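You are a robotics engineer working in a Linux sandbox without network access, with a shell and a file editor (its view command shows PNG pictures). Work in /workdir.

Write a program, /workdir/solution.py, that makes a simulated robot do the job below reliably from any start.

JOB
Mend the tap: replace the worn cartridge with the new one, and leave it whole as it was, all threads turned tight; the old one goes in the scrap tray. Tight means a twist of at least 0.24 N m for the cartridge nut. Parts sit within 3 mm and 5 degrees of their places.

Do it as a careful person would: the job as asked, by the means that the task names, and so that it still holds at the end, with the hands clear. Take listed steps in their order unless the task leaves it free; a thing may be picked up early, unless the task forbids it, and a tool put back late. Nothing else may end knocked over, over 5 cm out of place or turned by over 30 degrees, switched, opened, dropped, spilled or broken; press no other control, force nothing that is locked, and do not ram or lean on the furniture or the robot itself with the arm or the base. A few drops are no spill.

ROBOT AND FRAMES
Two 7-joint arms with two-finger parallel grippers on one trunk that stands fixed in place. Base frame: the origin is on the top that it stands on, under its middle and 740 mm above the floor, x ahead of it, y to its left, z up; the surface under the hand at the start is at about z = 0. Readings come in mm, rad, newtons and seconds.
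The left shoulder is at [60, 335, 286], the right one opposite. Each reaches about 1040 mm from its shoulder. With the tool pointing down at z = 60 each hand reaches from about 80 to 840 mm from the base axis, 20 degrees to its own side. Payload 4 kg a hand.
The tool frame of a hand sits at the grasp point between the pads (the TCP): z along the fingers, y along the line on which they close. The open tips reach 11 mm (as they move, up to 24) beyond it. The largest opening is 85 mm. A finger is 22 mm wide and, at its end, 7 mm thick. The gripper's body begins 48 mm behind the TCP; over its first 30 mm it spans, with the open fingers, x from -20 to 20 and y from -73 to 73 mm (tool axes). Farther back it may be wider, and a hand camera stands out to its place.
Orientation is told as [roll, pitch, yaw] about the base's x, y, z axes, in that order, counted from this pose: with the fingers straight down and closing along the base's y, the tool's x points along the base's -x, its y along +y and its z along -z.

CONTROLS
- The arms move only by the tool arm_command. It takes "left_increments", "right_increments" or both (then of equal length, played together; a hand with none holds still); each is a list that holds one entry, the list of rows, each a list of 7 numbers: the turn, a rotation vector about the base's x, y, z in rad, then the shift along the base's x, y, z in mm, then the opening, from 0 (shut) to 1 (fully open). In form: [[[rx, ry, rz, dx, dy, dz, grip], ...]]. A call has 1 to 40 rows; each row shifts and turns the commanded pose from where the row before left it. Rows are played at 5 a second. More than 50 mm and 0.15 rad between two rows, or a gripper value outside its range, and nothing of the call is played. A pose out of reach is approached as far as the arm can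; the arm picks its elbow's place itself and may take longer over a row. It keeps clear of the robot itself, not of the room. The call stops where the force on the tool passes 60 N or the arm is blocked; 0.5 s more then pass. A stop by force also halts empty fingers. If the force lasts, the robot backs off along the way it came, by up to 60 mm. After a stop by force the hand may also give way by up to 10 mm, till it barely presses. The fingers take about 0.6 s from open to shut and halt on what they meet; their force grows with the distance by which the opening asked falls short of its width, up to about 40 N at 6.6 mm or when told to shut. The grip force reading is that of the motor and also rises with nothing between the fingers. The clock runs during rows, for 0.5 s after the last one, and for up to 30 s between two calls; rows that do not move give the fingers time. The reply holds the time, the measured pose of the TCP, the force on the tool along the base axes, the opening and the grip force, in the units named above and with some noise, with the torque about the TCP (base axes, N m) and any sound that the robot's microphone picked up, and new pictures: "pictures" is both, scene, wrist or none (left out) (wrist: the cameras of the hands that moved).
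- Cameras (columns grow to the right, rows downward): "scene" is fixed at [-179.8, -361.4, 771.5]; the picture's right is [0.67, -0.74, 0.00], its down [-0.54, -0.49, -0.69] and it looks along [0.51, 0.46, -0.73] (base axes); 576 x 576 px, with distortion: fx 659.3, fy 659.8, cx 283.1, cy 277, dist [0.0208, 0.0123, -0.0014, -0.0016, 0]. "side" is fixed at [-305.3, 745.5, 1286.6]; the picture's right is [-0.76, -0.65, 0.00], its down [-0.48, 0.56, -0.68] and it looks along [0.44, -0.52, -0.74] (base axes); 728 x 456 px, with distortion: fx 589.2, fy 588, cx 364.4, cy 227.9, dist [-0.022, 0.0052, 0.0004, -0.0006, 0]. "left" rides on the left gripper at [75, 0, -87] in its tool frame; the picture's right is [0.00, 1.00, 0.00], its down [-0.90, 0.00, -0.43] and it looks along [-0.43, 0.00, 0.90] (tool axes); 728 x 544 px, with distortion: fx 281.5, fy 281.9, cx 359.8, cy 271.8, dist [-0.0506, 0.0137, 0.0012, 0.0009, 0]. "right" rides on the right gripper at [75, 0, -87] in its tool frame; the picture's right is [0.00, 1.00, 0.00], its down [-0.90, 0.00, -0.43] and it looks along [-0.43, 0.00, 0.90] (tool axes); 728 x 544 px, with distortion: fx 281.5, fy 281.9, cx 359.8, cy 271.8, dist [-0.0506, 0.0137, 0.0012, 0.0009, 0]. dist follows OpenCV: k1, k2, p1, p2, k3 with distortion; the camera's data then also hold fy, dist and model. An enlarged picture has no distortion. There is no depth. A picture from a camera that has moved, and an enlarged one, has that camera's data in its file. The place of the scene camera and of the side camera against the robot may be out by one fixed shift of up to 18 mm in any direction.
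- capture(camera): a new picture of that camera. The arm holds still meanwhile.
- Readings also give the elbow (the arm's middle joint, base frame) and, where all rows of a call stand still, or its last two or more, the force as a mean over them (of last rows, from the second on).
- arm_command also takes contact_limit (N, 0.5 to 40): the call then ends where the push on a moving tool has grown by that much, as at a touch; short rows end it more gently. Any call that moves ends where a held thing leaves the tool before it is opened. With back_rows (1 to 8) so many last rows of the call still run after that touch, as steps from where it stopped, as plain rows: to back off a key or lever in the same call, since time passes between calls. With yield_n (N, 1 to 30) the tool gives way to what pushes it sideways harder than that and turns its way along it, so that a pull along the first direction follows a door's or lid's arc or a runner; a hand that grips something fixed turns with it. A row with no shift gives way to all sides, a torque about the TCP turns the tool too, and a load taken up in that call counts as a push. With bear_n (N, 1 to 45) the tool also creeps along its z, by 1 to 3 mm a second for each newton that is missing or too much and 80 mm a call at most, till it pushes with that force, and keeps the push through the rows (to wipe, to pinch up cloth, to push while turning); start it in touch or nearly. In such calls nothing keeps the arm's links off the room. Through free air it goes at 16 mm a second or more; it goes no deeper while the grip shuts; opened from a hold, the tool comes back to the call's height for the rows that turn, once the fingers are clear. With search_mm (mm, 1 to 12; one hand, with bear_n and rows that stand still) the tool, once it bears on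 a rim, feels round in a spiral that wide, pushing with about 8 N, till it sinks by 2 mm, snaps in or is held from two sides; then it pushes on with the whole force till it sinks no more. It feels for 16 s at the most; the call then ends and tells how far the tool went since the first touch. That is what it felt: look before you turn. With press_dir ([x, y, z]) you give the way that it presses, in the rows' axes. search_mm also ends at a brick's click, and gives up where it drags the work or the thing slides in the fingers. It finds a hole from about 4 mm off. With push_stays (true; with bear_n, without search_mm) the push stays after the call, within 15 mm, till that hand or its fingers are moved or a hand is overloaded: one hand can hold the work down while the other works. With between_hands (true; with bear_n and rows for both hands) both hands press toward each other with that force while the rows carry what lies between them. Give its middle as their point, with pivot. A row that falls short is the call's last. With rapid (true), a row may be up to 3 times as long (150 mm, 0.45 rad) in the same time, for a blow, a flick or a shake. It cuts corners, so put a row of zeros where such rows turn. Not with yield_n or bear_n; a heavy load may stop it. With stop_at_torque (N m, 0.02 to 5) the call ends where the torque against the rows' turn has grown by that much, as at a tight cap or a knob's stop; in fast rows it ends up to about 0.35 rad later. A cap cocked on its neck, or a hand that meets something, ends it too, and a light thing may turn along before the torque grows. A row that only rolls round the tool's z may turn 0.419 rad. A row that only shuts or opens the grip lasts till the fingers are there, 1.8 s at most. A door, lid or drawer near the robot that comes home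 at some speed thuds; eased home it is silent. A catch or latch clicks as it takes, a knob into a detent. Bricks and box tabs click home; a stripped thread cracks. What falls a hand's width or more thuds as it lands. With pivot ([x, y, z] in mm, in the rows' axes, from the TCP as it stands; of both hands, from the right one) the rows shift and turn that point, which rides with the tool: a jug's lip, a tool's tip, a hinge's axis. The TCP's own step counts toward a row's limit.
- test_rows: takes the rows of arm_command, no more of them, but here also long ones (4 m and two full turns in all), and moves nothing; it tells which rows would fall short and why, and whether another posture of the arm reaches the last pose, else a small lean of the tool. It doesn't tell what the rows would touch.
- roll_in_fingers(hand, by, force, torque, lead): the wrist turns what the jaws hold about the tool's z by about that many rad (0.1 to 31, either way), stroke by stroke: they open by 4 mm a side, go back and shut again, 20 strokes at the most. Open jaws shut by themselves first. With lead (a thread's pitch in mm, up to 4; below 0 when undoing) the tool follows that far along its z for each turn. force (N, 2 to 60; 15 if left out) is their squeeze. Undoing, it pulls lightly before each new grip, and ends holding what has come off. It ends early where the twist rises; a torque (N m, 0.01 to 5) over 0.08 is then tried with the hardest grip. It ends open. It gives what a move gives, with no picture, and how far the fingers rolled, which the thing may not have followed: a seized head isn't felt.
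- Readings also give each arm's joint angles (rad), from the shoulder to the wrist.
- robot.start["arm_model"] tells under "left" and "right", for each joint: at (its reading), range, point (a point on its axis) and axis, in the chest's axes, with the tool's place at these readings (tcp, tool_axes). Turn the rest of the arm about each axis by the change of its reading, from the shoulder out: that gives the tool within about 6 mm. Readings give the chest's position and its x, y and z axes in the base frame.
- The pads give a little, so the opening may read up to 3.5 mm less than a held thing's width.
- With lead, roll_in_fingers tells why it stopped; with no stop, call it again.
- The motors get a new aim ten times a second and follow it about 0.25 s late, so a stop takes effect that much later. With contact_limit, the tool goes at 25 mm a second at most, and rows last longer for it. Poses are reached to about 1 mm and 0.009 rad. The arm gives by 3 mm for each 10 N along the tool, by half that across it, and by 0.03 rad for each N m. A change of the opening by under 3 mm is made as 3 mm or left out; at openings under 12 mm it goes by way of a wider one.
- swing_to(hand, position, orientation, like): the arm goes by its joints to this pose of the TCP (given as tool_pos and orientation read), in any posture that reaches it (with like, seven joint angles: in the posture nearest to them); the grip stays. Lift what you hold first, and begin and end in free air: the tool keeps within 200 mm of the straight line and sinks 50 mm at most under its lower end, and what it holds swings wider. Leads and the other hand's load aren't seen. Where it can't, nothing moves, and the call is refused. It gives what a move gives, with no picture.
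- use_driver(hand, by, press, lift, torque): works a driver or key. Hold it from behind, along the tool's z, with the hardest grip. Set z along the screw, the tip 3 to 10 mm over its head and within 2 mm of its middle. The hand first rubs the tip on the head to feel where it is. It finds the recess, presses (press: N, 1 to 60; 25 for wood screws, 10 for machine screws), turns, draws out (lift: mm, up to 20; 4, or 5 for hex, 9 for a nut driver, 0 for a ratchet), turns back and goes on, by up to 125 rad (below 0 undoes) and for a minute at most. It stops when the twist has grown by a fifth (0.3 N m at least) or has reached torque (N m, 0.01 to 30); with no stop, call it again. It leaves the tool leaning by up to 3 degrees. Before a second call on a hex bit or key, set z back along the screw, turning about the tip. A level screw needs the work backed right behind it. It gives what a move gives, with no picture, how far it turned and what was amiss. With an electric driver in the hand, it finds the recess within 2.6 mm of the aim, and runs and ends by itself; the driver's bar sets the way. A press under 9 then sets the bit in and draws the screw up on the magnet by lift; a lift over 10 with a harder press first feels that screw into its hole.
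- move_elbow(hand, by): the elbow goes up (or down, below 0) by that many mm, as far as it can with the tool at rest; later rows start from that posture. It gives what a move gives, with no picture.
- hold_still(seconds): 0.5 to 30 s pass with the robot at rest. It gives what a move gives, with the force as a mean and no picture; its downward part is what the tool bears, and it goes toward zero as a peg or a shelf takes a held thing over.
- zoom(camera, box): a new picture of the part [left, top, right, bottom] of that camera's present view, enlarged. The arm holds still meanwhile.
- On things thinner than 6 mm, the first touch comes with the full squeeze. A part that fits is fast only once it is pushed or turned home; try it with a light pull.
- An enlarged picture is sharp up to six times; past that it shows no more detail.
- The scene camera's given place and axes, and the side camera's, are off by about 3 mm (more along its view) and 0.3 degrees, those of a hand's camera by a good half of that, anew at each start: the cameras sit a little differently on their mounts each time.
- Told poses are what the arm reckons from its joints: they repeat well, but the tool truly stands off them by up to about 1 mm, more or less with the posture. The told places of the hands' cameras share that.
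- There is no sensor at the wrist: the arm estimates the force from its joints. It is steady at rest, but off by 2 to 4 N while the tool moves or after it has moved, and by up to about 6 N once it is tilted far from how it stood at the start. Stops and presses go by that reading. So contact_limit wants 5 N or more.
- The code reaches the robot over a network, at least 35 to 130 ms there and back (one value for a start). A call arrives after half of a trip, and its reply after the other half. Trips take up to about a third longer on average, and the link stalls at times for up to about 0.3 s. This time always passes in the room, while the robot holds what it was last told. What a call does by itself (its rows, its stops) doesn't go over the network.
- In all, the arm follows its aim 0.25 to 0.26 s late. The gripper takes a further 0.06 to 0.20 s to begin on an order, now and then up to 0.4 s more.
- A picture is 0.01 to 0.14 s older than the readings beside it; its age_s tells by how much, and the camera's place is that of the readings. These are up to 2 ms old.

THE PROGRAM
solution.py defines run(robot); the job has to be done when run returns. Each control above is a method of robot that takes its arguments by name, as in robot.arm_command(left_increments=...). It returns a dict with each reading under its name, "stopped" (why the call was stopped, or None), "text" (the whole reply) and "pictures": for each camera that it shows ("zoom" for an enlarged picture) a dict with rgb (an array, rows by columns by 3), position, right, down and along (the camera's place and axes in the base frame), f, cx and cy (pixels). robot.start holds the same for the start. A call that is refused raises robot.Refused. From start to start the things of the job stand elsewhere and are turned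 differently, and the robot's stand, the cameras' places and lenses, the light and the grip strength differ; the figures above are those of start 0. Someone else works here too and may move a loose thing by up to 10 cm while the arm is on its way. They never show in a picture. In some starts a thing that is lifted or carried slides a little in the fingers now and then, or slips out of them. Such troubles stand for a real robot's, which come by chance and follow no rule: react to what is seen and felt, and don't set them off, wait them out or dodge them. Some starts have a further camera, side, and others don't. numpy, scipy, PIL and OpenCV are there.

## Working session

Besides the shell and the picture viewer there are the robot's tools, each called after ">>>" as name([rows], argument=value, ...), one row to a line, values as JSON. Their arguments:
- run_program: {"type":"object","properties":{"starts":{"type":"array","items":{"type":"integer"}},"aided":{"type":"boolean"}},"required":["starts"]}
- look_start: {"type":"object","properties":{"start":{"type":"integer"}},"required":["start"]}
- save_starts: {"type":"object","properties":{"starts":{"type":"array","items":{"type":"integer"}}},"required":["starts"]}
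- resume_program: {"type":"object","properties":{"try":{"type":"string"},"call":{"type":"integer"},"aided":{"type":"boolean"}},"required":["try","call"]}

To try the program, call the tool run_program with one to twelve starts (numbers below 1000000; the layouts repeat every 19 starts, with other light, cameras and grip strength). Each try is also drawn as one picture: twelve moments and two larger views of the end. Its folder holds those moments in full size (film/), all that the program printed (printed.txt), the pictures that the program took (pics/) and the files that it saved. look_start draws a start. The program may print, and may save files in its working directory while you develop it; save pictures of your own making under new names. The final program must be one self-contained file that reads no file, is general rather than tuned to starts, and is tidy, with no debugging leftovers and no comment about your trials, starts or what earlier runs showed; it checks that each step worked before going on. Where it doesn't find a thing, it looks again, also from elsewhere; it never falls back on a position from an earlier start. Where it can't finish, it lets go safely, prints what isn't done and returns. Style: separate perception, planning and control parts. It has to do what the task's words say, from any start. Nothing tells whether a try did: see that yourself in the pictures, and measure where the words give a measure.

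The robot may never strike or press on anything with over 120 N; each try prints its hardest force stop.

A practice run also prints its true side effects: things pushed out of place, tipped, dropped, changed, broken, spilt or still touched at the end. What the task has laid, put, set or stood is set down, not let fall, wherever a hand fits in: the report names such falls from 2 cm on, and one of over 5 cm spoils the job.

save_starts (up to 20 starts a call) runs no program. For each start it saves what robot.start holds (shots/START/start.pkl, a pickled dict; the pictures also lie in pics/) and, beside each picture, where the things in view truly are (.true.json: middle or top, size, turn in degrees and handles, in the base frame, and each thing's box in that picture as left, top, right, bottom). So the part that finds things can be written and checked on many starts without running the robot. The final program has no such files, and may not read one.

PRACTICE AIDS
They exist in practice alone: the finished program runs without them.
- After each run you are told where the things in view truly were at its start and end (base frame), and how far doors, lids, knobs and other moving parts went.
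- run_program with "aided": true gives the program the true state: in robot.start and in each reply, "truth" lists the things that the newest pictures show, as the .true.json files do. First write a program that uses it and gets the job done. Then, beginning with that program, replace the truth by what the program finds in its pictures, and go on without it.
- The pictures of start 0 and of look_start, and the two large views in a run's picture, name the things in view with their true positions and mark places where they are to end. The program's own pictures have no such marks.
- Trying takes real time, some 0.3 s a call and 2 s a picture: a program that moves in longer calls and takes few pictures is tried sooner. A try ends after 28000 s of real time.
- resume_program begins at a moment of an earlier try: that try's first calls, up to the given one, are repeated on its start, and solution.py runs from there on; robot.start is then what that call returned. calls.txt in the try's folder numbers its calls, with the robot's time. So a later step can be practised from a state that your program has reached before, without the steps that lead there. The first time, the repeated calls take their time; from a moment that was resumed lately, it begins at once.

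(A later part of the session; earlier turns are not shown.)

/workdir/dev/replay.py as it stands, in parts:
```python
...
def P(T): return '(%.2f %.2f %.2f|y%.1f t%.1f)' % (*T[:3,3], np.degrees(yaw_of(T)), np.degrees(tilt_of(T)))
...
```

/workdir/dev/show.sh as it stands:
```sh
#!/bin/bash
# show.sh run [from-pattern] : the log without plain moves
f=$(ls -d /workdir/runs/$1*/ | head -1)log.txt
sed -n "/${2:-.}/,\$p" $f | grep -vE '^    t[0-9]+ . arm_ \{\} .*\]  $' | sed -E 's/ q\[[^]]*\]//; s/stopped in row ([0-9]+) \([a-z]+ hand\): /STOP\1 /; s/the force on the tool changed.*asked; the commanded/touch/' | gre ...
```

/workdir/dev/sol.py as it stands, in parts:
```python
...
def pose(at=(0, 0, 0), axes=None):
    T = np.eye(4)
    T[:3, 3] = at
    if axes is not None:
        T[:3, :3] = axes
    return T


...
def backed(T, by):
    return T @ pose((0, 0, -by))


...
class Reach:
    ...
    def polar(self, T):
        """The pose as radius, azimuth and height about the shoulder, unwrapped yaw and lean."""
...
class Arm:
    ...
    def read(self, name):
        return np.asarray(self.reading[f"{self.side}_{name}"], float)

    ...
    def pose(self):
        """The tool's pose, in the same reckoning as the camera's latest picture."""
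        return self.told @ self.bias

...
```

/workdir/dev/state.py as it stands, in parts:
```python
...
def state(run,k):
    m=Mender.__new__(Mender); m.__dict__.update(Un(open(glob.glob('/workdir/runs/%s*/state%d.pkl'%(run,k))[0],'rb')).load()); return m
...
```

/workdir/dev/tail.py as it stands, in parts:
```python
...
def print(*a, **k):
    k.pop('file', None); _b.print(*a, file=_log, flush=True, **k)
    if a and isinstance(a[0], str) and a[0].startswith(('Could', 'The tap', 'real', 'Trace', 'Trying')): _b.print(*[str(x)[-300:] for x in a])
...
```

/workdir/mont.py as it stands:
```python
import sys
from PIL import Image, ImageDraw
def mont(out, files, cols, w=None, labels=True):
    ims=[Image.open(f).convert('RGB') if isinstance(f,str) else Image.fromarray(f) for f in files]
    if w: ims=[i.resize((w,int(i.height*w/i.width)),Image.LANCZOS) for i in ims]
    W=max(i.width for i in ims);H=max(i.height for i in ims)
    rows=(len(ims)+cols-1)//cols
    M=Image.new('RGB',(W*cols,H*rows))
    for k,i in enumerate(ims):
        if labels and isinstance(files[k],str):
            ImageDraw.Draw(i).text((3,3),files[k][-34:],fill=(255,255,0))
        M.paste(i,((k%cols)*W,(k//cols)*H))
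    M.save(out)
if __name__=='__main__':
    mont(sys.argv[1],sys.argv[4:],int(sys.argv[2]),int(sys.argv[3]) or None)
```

```bash
cd /workdir; free -m | head -2; cat /tmp/mc.out; pgrep -f mc.py; ls -d runs/029*; dev/show.sh 029_start26 "step 4 done" 330 | sed -n 1,30p; grep -c "travel failed" runs/029*/log.txt
```

```text
               total        used        free      shared  buff/cache   available
Mem:            3984         370        2668          13        1177        3613
NEWm {'direct': 45, 'NONE': 2, 'park': 1} max 3s 27[130,-194]/220 27[246,-167]/258
NUTm {'park': 17, 'direct': 31} max 10s 
DOMEm {'direct': 42, 'NONE': 5, 'park': 1} max 22s 14[58,298]/416 14[101,297]/454 18[63,306]/430 22[88,293]/446 22[83,267]/430
LEVERm {'direct': 46, 'NONE': 2} max 2s 13[115,332]/388 31[134,-231]/504
NEW90 {'park': 40, 'NONE': 8} max 12s 5[-53,-131]/491 5[175,-4]/538 9[152,-84]/647 15[16,-137]/449 15[262,-119]/623 18[-164,48]/161 27[174,-332]/81 31[-130,139]/747
NUT0 {'park': 12, 'direct': 33, 'NONE': 3} max 8s 10[157,-66]/639 16[307,389]/572 27[-213,38]/584
NUT90 {'park': 38, 'NONE': 10} max 9s 5[-102,-12]/362 11[124,122]/364 15[214,158]/481 16[-122,445]/190 18[-115,-311]/460 21[-189,-127]/333 21[-60,296]/775 22[131,-104]/488 27[179,155]/566 31[58,-404]/330
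NUT180 {'park': 42, 'NONE': 6} max 16s 5[123,143]/418 7[135,-52]/474 9[270,129]/600 11[113,43]/393 22[-104,3]/230 31[175,-39]/680
DOME0 {'direct': 38, 'park': 5, 'NONE': 5} max 16s 9[164,-49]/628 15[180,-69]/527 15[170,-88]/529 22[67,306]/434 27[15,-174]/279
DOME180 {'park': 42, 'NONE': 6} max 27s 5[-210,45]/275 13[117,-112]/495 14[-19,497]/491 18[2,249]/350 21[117,-89]/522 31[-106,58]/669
LEVER0 {'direct': 43, 'park': 2, 'NONE': 3} max 2s 10[-106,-27]/548 10[55,135]/756 16[301,355]/563
LEVER180 {'park': 46, 'NONE': 2} max 12s 10[-81,255]/828 16[169,-48]/561
runs/029_start11
runs/029_start14
runs/029_start15
runs/029_start18
runs/029_start19
runs/029_start20
runs/029_start22
runs/029_start23
runs/029_start26
runs/029_start27
runs/029_start28
runs/029_start31
== step 4 done (put the worn cartridge in the scrap tray) call 178 t=337
  grasp ('NEW', ('w24 p0 c0.0', '(525.29 -123.90 64.95|y171.5 t0.0)')) [0.6s]
  travel failed (136.42 -100.59 138.16|y147.5 t150.0) -> (525.29 -123.90 124.95|y171.5 t0.0) routes 4 left hand would fall short: row 8, 9, 10, 11, 12, 13, 14, 15 (row 8: the arm would meet the other arm; short by 32.0 mm and 0.052 rad; another posture of the arm reaches the last pose) [9.5s]
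  grasp ('NEW', ('w24 p0 c0.0', '(525.29 -123.90 64.95|y-173.5 t0.0)')) [0.6s]
  travel failed (136.42 -100.59 138.16|y147.5 t150.0) -> (525.29 -123.90 124.95|y-173.5 t0.0) routes 4 left hand would fall short: row 9, 10, 11, 12, 13, 14, 15, 16 (row 9: the arm would meet the other arm; short by 33.0 mm and 0.052 rad; another posture of the arm reaches the last pose) [10.3s]
  grasp ('NEW', ('w24 p0 c0.0', '(525.29 -123.90 64.95|y-158.5 t0.0)')) [0.7s]
  travel failed (136.42 -100.59 138.16|y147.5 t150.0) -> (525.29 -123.90 124.95|y-158.5 t0.0) routes 4 left hand would fall short: row 10, 11, 12, 13, 14, 15, 16, 17 (row 10: the arm would meet the other arm; short by 33.0 mm and 0.07 rad; another posture of the arm reaches the last pose) [10.3s]
  grasp ('NEW', ('w24 p0 c0.0', '(525.29 -123.90 64.95|y-143.5 t0.0)')) [1.2s]
  travel failed (136.42 -100.59 138.16|y147.5 t150.0) -> (525.29 -123.90 124.95|y-143.5 t0.0) routes 4 left hand would fall short: row 11, 12, 13, 14, 15, 16, 17, 18 (row 11: the arm would meet the other arm; short by 33.0 mm and 0.087 rad; another posture of the arm reaches the last pose) [11.3s]
  grasp ('NEW', ('w24 p0 c0.0', '(525.29 -123.90 64.95|y156.5 t0.0)')) [1.0s]
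  travel failed (136.42 -100.59 138.16|y147.5 t150.0) -> (525.29 -123.90 124.95|y156.5 t0.0) routes 4 left hand would fall short: row 8, 9, 10, 11, 12, 13, 14, 15 (row 8: the arm would meet the other arm; short by 31.0 mm and 0.035 rad; another posture of the arm reaches the last pose) [11.1s]
  grasp ('NEW', ('w24 p0 c0.0', '(525.29 -123.90 64.95|y-128.5 t0.0)')) [0.6s]
  travel failed (136.42 -100.59 138.16|y147.5 t150.0) -> (525.29 -123.90 124.95|y-128.5 t0.0) routes 4 left hand would fall short: row 11, 12, 13, 14, 15, 16, 17, 18, 19 (row 11: the arm would meet the other arm; short by 4.0 mm and 0.017 rad; another posture of the arm reaches the last pose) [10.1s]
  grasp ('NEW', ('w24 p0 c0.0', '(525.29 -123.90 64.95|y-113.5 t0.0)')) [0.8s]
  travel failed (136.42 -100.59 138.16|y147.5 t150.0) -> (525.29 -123.90 124.95|y-113.5 t0.0) routes 4 left hand would fall short: row 13, 14, 15, 16, 17, 18, 19, 20, 21 (row 13: the arm would meet the other arm; short by 24.0 mm and 0.087 rad; another posture of the arm reaches the last pose) [10.1s]
  grasp ('NEW', ('w24 p0 c0.0', '(525.29 -123.90 64.95|y141.5 t0.0)')) [1.1s]
  travel failed (136.42 -100.59 138.16|y147.5 t150.0) -> (525.29 -123.90 124.95|y141.5 t0.0) routes 4 left hand would fall short: row 8, 9, 10, 11, 12, 13, 14, 15 (row 8: the arm would meet the other arm; short by 31.0 mm and 0.035 rad; another posture of the arm reaches the last pose) [9.5s]
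  grasp ('NEW', ('w24 p0 c0.0', '(525.29 -123.90 64.95|y21.5 t0.0)')) [1.2s]
  travel failed (136.42 -100.59 138.16|y147.5 t150.0) -> (525.29 -123.90 124.95|y21.5 t0.0) routes 4 left hand would fall short: row 14, 15, 16, 17, 18, 19, 20, 21, 22, 23 (row 14: the arm would meet the other arm; short by 12.0 mm and 0.052 rad; another posture of the arm reaches the last pose) [14.2s]
  grasp ('NEW', ('w24 p0 c0.0', '(525.29 -123.90 64.95|y36.5 t0.0)')) [1.3s]
  travel failed (136.42 -100.59 138.16|y147.5 t150.0) -> (525.29 -123.90 124.95|y36.5 t0.0) routes 4 left hand would fall short: row 13, 14, 15, 16, 17, 18, 19 (row 13: the arm would meet the other arm; short by 22.0 mm and 0.087 rad; another posture of the arm reaches the last pose) [16.9s]
  grasp ('NEW', ('w24 p0 c0.0', '(525.29 -123.90 64.95|y126.5 t0.0)')) [3.9s]
  travel failed (136.42 -100.59 138.16|y147.5 t150.0) -> (525.29 -123.90 124.95|y126.5 t0.0) routes 4 left hand would fall short: row 8, 9, 10, 11, 12, 13, 14, 15 (row 8: the arm would meet the other arm; short by 31.0 mm and 0.035 rad; another posture of the arm reaches the last pose) [13.1s]
  grasp ('NEW', ('w24 p0 c0.0', '(525.29 -123.90 64.95|y111.5 t0.0)')) [3.2s]
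  travel failed (136.42 -100.59 138.16|y147.5 t150.0) -> (525.29 -123.90 124.95|y111.5 t0.0) routes 4 left hand would fall short: row 9, 10, 11, 12, 13, 14, 15, 16 (row 9: the arm would meet the other arm; short by 31.0 mm and 0.052 rad; another posture of the arm reaches the last pose) [13.3s]
  grasp ('NEW', ('w24 p0 c0.0', '(525.29 -123.90 64.95|y96.5 t0.0)')) [3.0s]
  travel failed (136.42 -100.59 138.16|y147.5 t150.0) -> (525.29 -123.90 124.95|y96.5 t0.0) routes 4 left hand would fall short: row 10, 11, 12, 13, 14, 15, 16, 17 (row 10: the arm would meet the other arm; short by 31.0 mm and 0.07 rad; another posture of the arm reaches the last pose) [14.0s]
  grasp ('NEW', ('w24 p0 c0.0', '(525.29 -123.90 64.95|y81.5 t0.0)')) [2.8s]
  travel failed (136.42 -100.59 138.16|y147.5 t150.0) -> (525.29 -123.90 124.95|y81.5 t0.0) routes 4 left hand would fall short: row 11, 12, 13, 14, 15, 16, 17, 18 (row 11: the arm would meet the other arm; short by 31.0 mm and 0.087 rad; another posture of the arm reaches the last pose) [14.1s]
  grasp ('NEW', ('w24 p0 c0.0', '(525.29 -123.90 64.95|y66.5 t0.0)')) [2.6s]
runs/029_start11/log.txt:0
runs/029_start14/log.txt:0
runs/029_start15/log.txt:0
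runs/029_start18/log.txt:0
runs/029_start19/log.txt:0
runs/029_start20/log.txt:0
runs/029_start22/log.txt:0
runs/029_start23/log.txt:0
runs/029_start26/log.txt:20
runs/029_start27/log.txt:0
runs/029_start28/log.txt:0
runs/029_start31/log.txt:0
```

```bash
cd /workdir; cat > /tmp/t5.py <<'E'
import sys; sys.path.insert(0,'/workdir/dev')
from state import *
m=state('029_start26',4); a=m.arm; print(a.side,a.pose[:3,2],backed(a.pose,375)[:3,3],a.read('elbow'),a.reach.hand,a.reach.upper,a.reach.fore)
o=m.arms['right']; print(P(o.pose),o.read('elbow'),o.read('joint angles'))
for r in sorted(glob.glob('/workdir/runs/029*/state0.pkl')):
    m=state(r.split('/')[3],0); o=[x for x in m.arms.values() if x is not m.arm][0]; print(r.split('/')[3],o.side,o.reach.polar(o.pose)[:3],o.read('elbow'),len(m.world.places))
E
python3 /tmp/t5.py; grep -E "grasp \('WORN|lower_to" runs/029_start26/log.txt | tail -2; python3 mont.py m.png 3 600 runs/029_start26/film/11_*.png runs/029_start26/map.png runs/029_start14/film/11_*.png; for s in 15 19 27 28; do tail -2 runs/029_start$s/log.txt | cut -c1-150; done
```

```text
left [ 0.42 -0.27 -0.87] [-21.68   0.02 462.98] [ 49.2 153.  667.1] 309.50085621852486 420.79376183589034 314.42526934074493
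(283.75 -164.62 439.39|y-0.0 t180.0) [  29.  -343.   704.9] [ 0.23 -0.07 -0.36  1.5  -0.03  1.71  2.55]
029_start11 right [280.03  -0.71 440.32] [  31.  -324.1  706. ] 14
029_start14 left [280.16  -0.93 439.98] [ 39.2 352.2 706. ] 14
029_start18 left [279.76  -0.93 439.82] [ 38.  354.  704.9] 14
029_start19 right [279.55  -1.04 440.13] [  38.1 -311.1  706. ] 14
029_start20 left [279.73   1.15 439.67] [ 14.1 313.1 703.8] 14
029_start22 left [279.88  -0.91 439.91] [ 50.  361.1 705. ] 14
029_start23 left [279.29   0.44 439.56] [ 30.  332.  705.9] 14
029_start26 right [280.03   0.65 439.39] [  29.  -343.   704.9] 14
029_start27 left [279.15   0.61 439.51] [ 29.  328.  704.9] 14
029_start28 right [279.09  -1.35 439.86] [  -5.1 -317.2  701.1] 14
029_start31 left [278.91   1.83 439.55] [  0.1 296.1 700.8] 14
  grasp ('WORN', ('w9 p30 c0.6', '(318.07 129.89 168.70|y90.4 t150.0)')) [34.4s]
  lower_to 1.25 (168.38 -121.59 5.25|y58.0 t0.0) [4.0s]
    t41 l arm_ {} (319.80 115.83 225.59|y8.6 t0.0) w85.0 F[-0.5  0.8 -1.3] q[ 0.06  0.24 -0.75  1.95  0.19  1.03  2.1 ]  
  calibrate 9 [ 1.87  1.13 -0.07] [0.04 0.15 0.02] [320.78 120.71] 0.12
    t69 l arm_ {} (320.31 18.98 170.74|y172.8 t0.0) w44.5 F[-2.4  2.5  0.1] q[ 1.06  0.39  0.26  1.86 -0.13  0.91 -0.62]  
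    t72 l arm_ {} (320.51 18.48 231.34|y172.8 t0.0) w44.5 F[ 0.8 -2.3 -2.5] q[ 1.07  0.3   0.27  1.76 -0.09  1.09 -0.65]  ['heard: pop']
  grasp ('LEVER', ('w45 p0 c0.0', '(240.21 70.67 170.79|y-52.4 t0.0)')) [0.2s]
    t77 r arm_ {} (240.01 72.04 230.51|y-52.4 t0.2) w85.0 F[ 0.  -1.4  0. ] q[ 0.99  0.4  -0.21  1.63  0.09  1.13  1.  ]  
    t70 l arm_ {} (320.12 -81.33 170.73|y171.8 t0.3) w44.4 F[0.5 1.7 2.8] q[ 1.27  0.56  0.42  1.59 -0.25  1.05 -0.65]  
    t72 l arm_ {} (320.32 -80.83 231.03|y171.8 t0.3) w44.4 F[ 1.1  0.8 -0.7] q[ 1.28  0.5   0.43  1.49 -0.21  1.21 -0.68]  ['heard: pop']
```

```bash
cd /workdir; ls; wc -l src/*; cat build.sh; cat src/00_head.py src/10_geometry.py src/15_things.py
```

```text
build.sh
dev
m.png
m2.png
mk.sh
mont.py
pics
runs
shots
solution.py
src
start0
   15 src/00_head.py
  285 src/10_geometry.py
   98 src/15_things.py
  185 src/20_view.py
  204 src/25_fit.py
  220 src/30_find.py
  390 src/40_plan.py
  147 src/50_control.py
  597 src/60_task.py
 2141 total
#!/bin/bash
cd /workdir; cat src/[0-9]*.py > dev/sol.py
if [ "$1" = final ]; then cp dev/sol.py solution.py; else cat dev/sol.py dev/tail.py > solution.py; fi
python3 -c "import ast;ast.parse(open('solution.py').read())"
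"""Mend a mixer tap: swap its worn cartridge for the new one.

The lever, the dome cover and the cartridge nut come off and are stood on the table, the
worn cartridge goes to the scrap tray, and the tap is built up again round the new one.
"""
import functools
import itertools
import re
from collections import namedtuple

import cv2
import numpy as np
from scipy.optimize import least_squares
from scipy.spatial.transform import Rotation

# ======================================================================================
# Geometry: poses are 4 x 4 matrices in mm; solids know their distance field and edges
# ======================================================================================

EX, EY, EZ = np.eye(3)
DOWN = np.diag([-1.0, 1.0, -1.0])


def pose(at=(0, 0, 0), axes=None):
    T = np.eye(4)
    T[:3, 3] = at
    if axes is not None:
        T[:3, :3] = axes
    return T


def turn(axis, angle):
    return Rotation.from_rotvec(np.asarray(axis, float) * angle).as_matrix()


def upright(at, yaw=0.0):
    return pose(at, turn(EZ, yaw))


def hand_down(at, yaw=0.0):
    return pose(at, turn(EZ, yaw) @ DOWN)


def inverse(T):
    return pose(-T[:3, :3].T @ T[:3, 3], T[:3, :3].T)


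def carry(T, points):
    return np.asarray(points, float) @ T[:3, :3].T + T[:3, 3]


def shifted(T, by):
    return pose(T[:3, 3] + by, T[:3, :3])


def raised(T, by):
    return shifted(T, by * EZ)


def rotation_between(A, B):
    """The rotation vector, in base axes, that takes pose A's axes to pose B's."""
    return Rotation.from_matrix(B[:3, :3] @ A[:3, :3].T).as_rotvec()


def yaw_of(T):
    """The heading of a part or a hand, read from its y axis."""
    return np.arctan2(-T[0, 1], T[1, 1])


def tilt_of(T):
    return np.arccos(np.clip(T[2, 2], -1, 1))


def apart(A, B):
    """The distance and the angle between two poses."""
    return norm(B[:3, 3] - A[:3, 3]), norm(rotation_between(A, B))


def alike(A, B, distance, angle):
    return norm(B[:3, 3] - A[:3, 3]) < distance and norm(rotation_between(A, B)) < angle


def nudged(T, pivot, shift, rotation):
    """The pose turned by a rotation vector about a point, and shifted."""
    R = turn(rotation, 1)
    return pose(pivot + shift + R @ (T[:3, 3] - pivot), R @ T[:3, :3])


def wrap(angle, period=2 * np.pi):
    return (angle + period / 2) % period - period / 2


def norm(v):
    return np.sqrt(np.square(v).sum(-1))


def unit(v):
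    return v / np.maximum(norm(v), 1e-9)[..., None]


def lattice(*ticks):
    return np.stack(np.meshgrid(*ticks, indexing="ij"), -1).reshape(-1, len(ticks))


def ticks_within(reach, step):
    return np.arange(-int(reach / step), int(reach / step) + 1) * float(step)


def spaced(a, b, step):
    """Points between a and b, at the middles of equal pieces."""
    a, b = np.asarray(a, float), np.asarray(b, float)
    n = max(2, int(norm(b - a) / step))
    return a + (b - a) * ((np.arange(n) + 0.5) / n)[:, None]


@functools.lru_cache(maxsize=4096)
def segment_edge(a, b, step):
    points = spaced(a, b, step)
    return np.hstack([points, np.tile(unit(np.subtract(b, a, dtype=float)), (len(points), 1))])


@functools.lru_cache(maxsize=4096)
def circle_edge(radius, z, step):
    a = np.linspace(0, 2 * np.pi, max(8, int(2 * np.pi * radius / step)), endpoint=False)
    c, s = np.cos(a), np.sin(a)
    return np.stack([radius * c, radius * s, z + 0 * a, -s, c, 0 * a], 1)


def outside(gaps):
    """The distance to a solid that is the overlap of mutually square slabs."""
    return norm(np.maximum(gaps, 0)) + np.minimum(gaps.max(-1), 0)


def stretch_within(normals, offsets, starts, ways):
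    """From where to where, between 0 and 1, the lines start + t * way run inside all planes."""
    closing = ways @ normals.T + 1e-9
    t = (offsets - 0.2 - starts @ normals.T) / closing
    return np.maximum(np.where(closing < 0, t, 0).max(1), 0), np.minimum(np.where(closing > 0, t, 1).min(1), 1)


class Solid:
    """A piece of a shape, placed by `frame` in its owner."""

    def __init__(self, frame=None):
        self.frame = pose() if frame is None else frame
        self.to_own = inverse(self.frame)

    def distance(self, points):
        return self.own_distance(carry(self.to_own, points))

    def blocks(self, starts, ends):
        """Which of the lines from start to end pass through the solid."""
        return self.own_blocks(carry(self.to_own, starts), (ends - starts) @ self.frame[:3, :3])

    def edges(self, eye, step):
        """Rows of point and direction on the creases, and on the outline seen from eye."""
        rows = np.vstack(self.own_edges(carry(self.to_own, eye), step))
        return np.hstack([carry(self.frame, rows[:, :3]), rows[:, 3:] @ self.frame[:3, :3].T])

    def skin(self, step):
        return carry(self.frame, self.own_skin(step))


class Box(Solid):
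    NORMALS = np.vstack([np.eye(3), -np.eye(3)])

    def __init__(self, low, high, frame=None):
        super().__init__(frame)
        self.low, self.high = np.minimum(low, high) * 1.0, np.maximum(low, high) * 1.0
        corners = list(itertools.product(*zip(self.low, self.high)))
        self.creases = [(a, b) for a, b in itertools.combinations(corners, 2)
                        if np.count_nonzero(np.subtract(a, b)) == 1]

    def own_distance(self, p):
        return outside(np.maximum(self.low - p, p - self.high))

    def own_blocks(self, starts, ways):
        enter, leave = stretch_within(self.NORMALS, np.r_[self.high, -self.low], starts, ways)
        return enter < leave

    def own_edges(self, eye, step):
        return [segment_edge(a, b, step) for a, b in self.creases]

    def own_skin(self, step):
        grid = lattice(*(np.linspace(a, b, int(np.ceil((b - a) / step)) + 1)
                         for a, b in zip(self.low, self.high)))
        return grid[self.own_distance(grid) > -1e-6]


class Lathe(Solid):
    """A solid of revolution about z; `profile` lists (radius, z) anticlockwise round its section."""

    def __init__(self, profile, frame=None):
        super().__init__(frame)
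        a = np.array(profile, float)
        b = np.roll(a, -1, 0)
        sharp = np.sum(unit(b - a) * unit(a - np.roll(a, 1, 0)), 1) < 0.93
        self.rims = a[sharp & (a[:, 0] > 0)]
        faces = (a[:, 0] > 0) | (b[:, 0] > 0)
        self.feet, self.runs = a[faces], (b - a)[faces] + (0, 1e-4)

    def own_distance(self, p):
        r = np.hypot(p[..., 0], p[..., 1])[..., None] - self.feet[:, 0]
        z = p[..., 2:] - self.feet[:, 1]
        dr, dz = self.runs.T
        share = np.clip((r * dr + z * dz) / (dr * dr + dz * dz), 0, 1)
        crossings = np.sum((z / dz >= 0) & (z / dz < 1) & (r < z / dz * dr), -1)
        return np.hypot(r - share * dr, z - share * dz).min(-1) * (1 - 2 * (crossings % 2))

    def own_blocks(self, starts, ways):
        dr, dz = self.runs.T
        share, climb = (starts[:, 2:] - self.feet[:, 1]) / dz, ways[:, 2:] / dz
        radius, growth = self.feet[:, 0] + share * dr, climb * dr
        p, w = starts[:, :2], ways[:, :2]
        a = np.sum(w * w, 1)[:, None] - growth ** 2 + 1e-9
        b = np.sum(p * w, 1)[:, None] - radius * growth
        square = b * b - a * (np.sum(p * p, 1)[:, None] - radius ** 2)
        t = (-b + np.array([1, -1])[:, None, None] * np.sqrt(np.abs(square))) / a
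        on_face = (square > 0) & (np.abs(share + t * climb - 0.5) <= 0.5)
        return np.any(on_face & (t > 1.2 / norm(ways)[:, None]) & (t < 1), (0, 2))

    def own_edges(self, eye, step):
        rows = [circle_edge(r, z, step) for r, z in self.rims]
        reach, bearing = np.hypot(eye[0], eye[1]), np.arctan2(eye[1], eye[0])
        for (r, z), (dr, dz) in zip(self.feet, self.runs):
            cosine = (r + (eye[2] - z) * dr / dz) / (reach + 1e-9)
            if dz > 4 and abs(cosine) < 0.7:
                for a in bearing + np.arccos(cosine) * np.array([-1, 1]):
                    way = np.array([np.cos(a), np.sin(a)])
                    rows.append(segment_edge((*(r * way), z), (*((r + dr) * way), z + dz), step))
        return rows

    def own_skin(self, step):
        rims = [foot + run * share for foot, run in zip(self.feet, self.runs)
                for share in np.linspace(0, 1, int(norm(run) / step) + 1, endpoint=False)]
        return np.vstack([circle_edge(r, z, step)[:, :3] for r, z in rims if r > 0])


class Hexagon(Solid):
    """A bored hexagonal prism along z with two of its flats square to y."""

    def __init__(self, across, z0, z1, bore):
        super().__init__()
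        self.z0, self.z1, self.bore = z0, z1, bore
        a = np.arange(7) * np.pi / 3
        self.corners = np.stack([np.cos(a), np.sin(a)], 1) * across / np.sqrt(3)
        self.normals = np.vstack([np.stack([-np.sin(a[:6]), np.cos(a[:6]), np.zeros(6)], 1), EZ, -EZ])
        self.offsets = np.r_[[across / 2] * 6, z1, -z0]

    def own_distance(self, p):
        gaps = p @ self.normals.T - self.offsets
        d = outside(np.stack([gaps[..., :6].max(-1), gaps[..., 6:].max(-1)], -1))
        return np.maximum(d, self.bore - norm(p[..., :2]))

    def own_blocks(self, starts, ways):
        enter, leave = stretch_within(self.normals, self.offsets, starts, ways)
        widest = np.maximum(*(norm((starts + t[:, None] * ways)[:, :2]) for t in (enter, leave)))
        return (enter < leave) & (widest > self.bore + 0.2)

    def own_edges(self, eye, step):
        rows = [circle_edge(self.bore, self.z1, step)]
        for a, b in zip(self.corners, self.corners[1:]):
            rows += [segment_edge((*a, z), (*b, z), step) for z in (self.z0, self.z1)]
            rows.append(segment_edge((*a, self.z0), (*a, self.z1), step))
        return rows

    def own_skin(self, step):
        corners = [(*c, z) for c in self.corners[:6] for z in (self.z0, self.z1)]
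        return np.vstack([corners, np.vstack(self.own_edges(None, step))[:, :3]])


def rod(a, b, radius):
    along, length = unit(np.subtract(b, a, dtype=float)), norm(np.subtract(b, a))
    across = unit(np.cross(along, EZ if abs(along[2]) < 0.9 else EX))
    frame = pose(a, np.stack([across, np.cross(along, across), along], 1))
    return Lathe([(0, 0), (radius, 0), (radius, length), (0, length)], frame)


class Shape:
    """A union of solids. `marks` are painted circles, as (centre, radius), square to z."""

    def __init__(self, solids, marks=()):
        self.solids, self.marks = solids, marks
        self.skin = np.vstack([s.skin(7.0) for s in solids])
        low, high = self.skin.min(0), self.skin.max(0)
        self.middle, self.size = (low + high) / 2, high - low
        self.radius = norm(self.skin - self.middle).max()
        self.pivot = self.middle[2] * EZ

    def distance(self, points):
        return np.min([s.distance(points) for s in self.solids], 0)

    def blocks(self, starts, ends):
        return np.any([s.blocks(starts, ends) for s in self.solids], 0)

    def edges(self, eye, step):
        marks = [circle_edge(radius, 0, step) + np.r_[centre, 0, 0, 0] for centre, radius in self.marks]
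        return np.vstack([s.edges(eye, step) for s in self.solids] + marks)


# ======================================================================================
# The things of the job. The tap's frame lies on the table under its axis; the lever
# points along -x and the red dots lie toward +y. A seated part has the same axes.
# ======================================================================================

# A way to hold a part: the pads' middle lies `height` up its axis, the fingertips reach
# `bite` beyond that, and the jaws close across `width` at one of the `spins`.
Grip = namedtuple("Grip", "height bite width spins cost")
FACETS = np.radians(np.arange(7.5, 360, 15))
FLATS = np.radians(np.arange(0, 360, 60))


class Part(Shape):
    """A loose part. `seat` is the height of its foot in the tap, `period` the turn after
    which its outline repeats, and `dots` the (height, radius) of its red and blue dot."""

    def __init__(self, name, solids, seat, grips, period, dots=None):
        self.dots = None if dots is None else np.array([(0, 8, dots[0]), (0, -8, dots[0])])
        super().__init__(solids, [] if dots is None else [(centre, dots[1]) for centre in self.dots])
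        self.name, self.seat, self.grips, self.period = name, seat, grips, period


def cartridge(name):
    solids = [Lathe([(0, 4), (17.5, 4), (17.5, 34.7), (16.5, 35.7), (12, 35.7), (12, 51.4), (11.1, 52.3), (0, 52.3)]),
              Box((-4.5, -4.5, 52.3), (4.5, 4.5, 68.3))]
    square = np.arange(4) * np.pi / 2
    grips = [Grip(61, 6.5, 9, square, 0.1), Grip(65, 5, 9, square, 0.6),
             Grip(46, 5, 24, FACETS, 0.0), Grip(49, 4, 24, FACETS, 0.5),
             Grip(22, 8, 35, FACETS, 0.1), Grip(31, 5, 35, FACETS, 0.5), Grip(11, 5, 35, FACETS, 0.5)]
    part = Part(name, solids, 87, grips, np.pi / 2, (52.4, 2.6))
    part.skin = np.vstack([part.skin, circle_edge(14, 0, 7)[:, :3]])  # the pegs under its base
    return part


LEVER = Part("lever", [Lathe([(0, 0), (22.5, 0), (22.5, 20.9), (19.4, 24), (0, 24)]),
                       Box((-68.2, -9, -7), (0, 9, 0), pose((-16.1, 0, 23.9), turn(EY, np.radians(6))))],
             144, [Grip(12, 7, 45, FACETS[[0, 11, 12, 23]], 0), Grip(12, 7, 45, FACETS, 0.3)], 2 * np.pi, (24.5, 3))
DOME = Part("dome cover",
            [Lathe([(21.5, 0), (24, 0), (23.9, 12.1), (22.55, 16.85), (9.45, 18.55), (9.45, 15.55), (20.5, 14)])],
            125.2, [Grip(9, 5, 47.7, FACETS, 0)], 0)
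NUT = Part("cartridge nut", [Hexagon(34.1, 5.6, 16.3, 12.45), Lathe([(12.45, 0), (17.4, 0), (17.4, 6.5), (12.45, 6.5)])],
           122, [Grip(11, 4.8, 34.1, FLATS, 0), Grip(11, 4.8, 39.4, FLATS + np.pi / 6, 0.7)], np.pi / 3)
NEW = cartridge("new cartridge")
WORN = cartridge("worn cartridge")

SLAB = Shape([Box((-70, -110, 18), (90, 110, 38))])
BODY = Shape([Lathe([(0, 38), (24, 38), (24, 124.2), (23.2, 125), (19.5, 125), (18, 123.5), (18, 87), (0, 87)])])
SPOUT = Shape([rod((20, 0, 67), (160, 0, 128.5), 8.5), rod((163, 0, 136), (170, 0, 96), 11)])
BLOCK = Shape([Box((-30, -75, 0), (30, 75, 20))])
TRAY_FLOOR = 4
TRAY = Shape([Box((-65, -50, 0), (65, 50, TRAY_FLOOR))]
             + [Box((-65, s * 47, 0), (65, s * 50, 30)) for s in (-1, 1)]
             + [Box((s * 62, -50, 0), (s * 65, 50, 30)) for s in (-1, 1)])
TOPS = (SLAB, 38), (BLOCK, 20), (TRAY, TRAY_FLOOR)
LEAFLET_FACE = Box((-210, 0, 0), (210, 12, 297), pose(axes=turn(EX, -0.48)))
LEAFLET = Shape([LEAFLET_FACE, Box((-210, 105, 0), (210, 150, 190))])
THREAD_PITCH = 1.0
THREAD_TURNS = 3
BOARD_HEIGHT = 20

# The robot's own fixed parts, in the base frame, and its hands.
TRUNK = Shape([rod((0, 0, 0), (0, 0, 75), 48), Box((-112, -36, 72), (72, 36, 100)),
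               rod((0, 0, 95), (-130, 0, 560), 22)])
ARM_FEET = [Shape([rod((60, y, 0), (60, y, 345), 55)]) for y in (330, -330)]
WIDEST = 85


def tip_reach(opening):
    """How far the fingertips reach beyond the TCP: they swing on links as the jaws move."""
    return np.sqrt(57.5 ** 2 - (opening / 2 - 5.7) ** 2) - 33.2


@functools.lru_cache(maxsize=None)
def gripper(opening):
    """The hand's shape in the tool frame, in two pieces: the fingertips and the rest."""
    tip, half = tip_reach(opening), opening / 2
    crank = 0.8 * (1 - opening / WIDEST) - 0.13
    knuckle = np.array([30.6 + 31.8 * np.cos(crank), -83.5 + 31.8 * np.sin(crank)])
    inner, outer = np.array([half + 7.5, tip - 44.5]), np.array([half + 25.5, tip - 51])

    def link(a, b, width, side):
        angle = np.arctan2(-side * (b[0] - a[0]), b[1] - a[1])
        frame = pose((0, side * a[0], a[1]), turn(EX, angle))
        return Box((-width, -6, -5), (width, 6, norm(b - a) + 5), frame)

    tips, rest = [], [Box((-20, -40, -80), (20, 40, -48)), rod((0, 0, -135), (0, 0, -76), 42),
                      rod((0, 0, -350), (0, 0, -135), 48),
                      Box((55, -16, -135), (105, 16, -75)), Box((40, -46, -190), (85, 46, -140)),
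                      Box((-75, -25, -150), (-35, 25, -95))]
    for side in (-1, 1):
        tips += [Box((-11, side * half, tip - 37.5), (11, side * (half + 7), tip)),
                 Box((-11, side * (half + 7), tip - 40), (11, side * (half + 15), tip - 6))]
        rest += [link(inner, outer, 14, side), link(outer, knuckle, 14, side),
                 link(np.array([13.2, -77.5]), inner, 19.5, side),
                 link(np.array([30.6, -83.5]), knuckle, 14, side)]
    return Shape(tips), Shape(rest)
```

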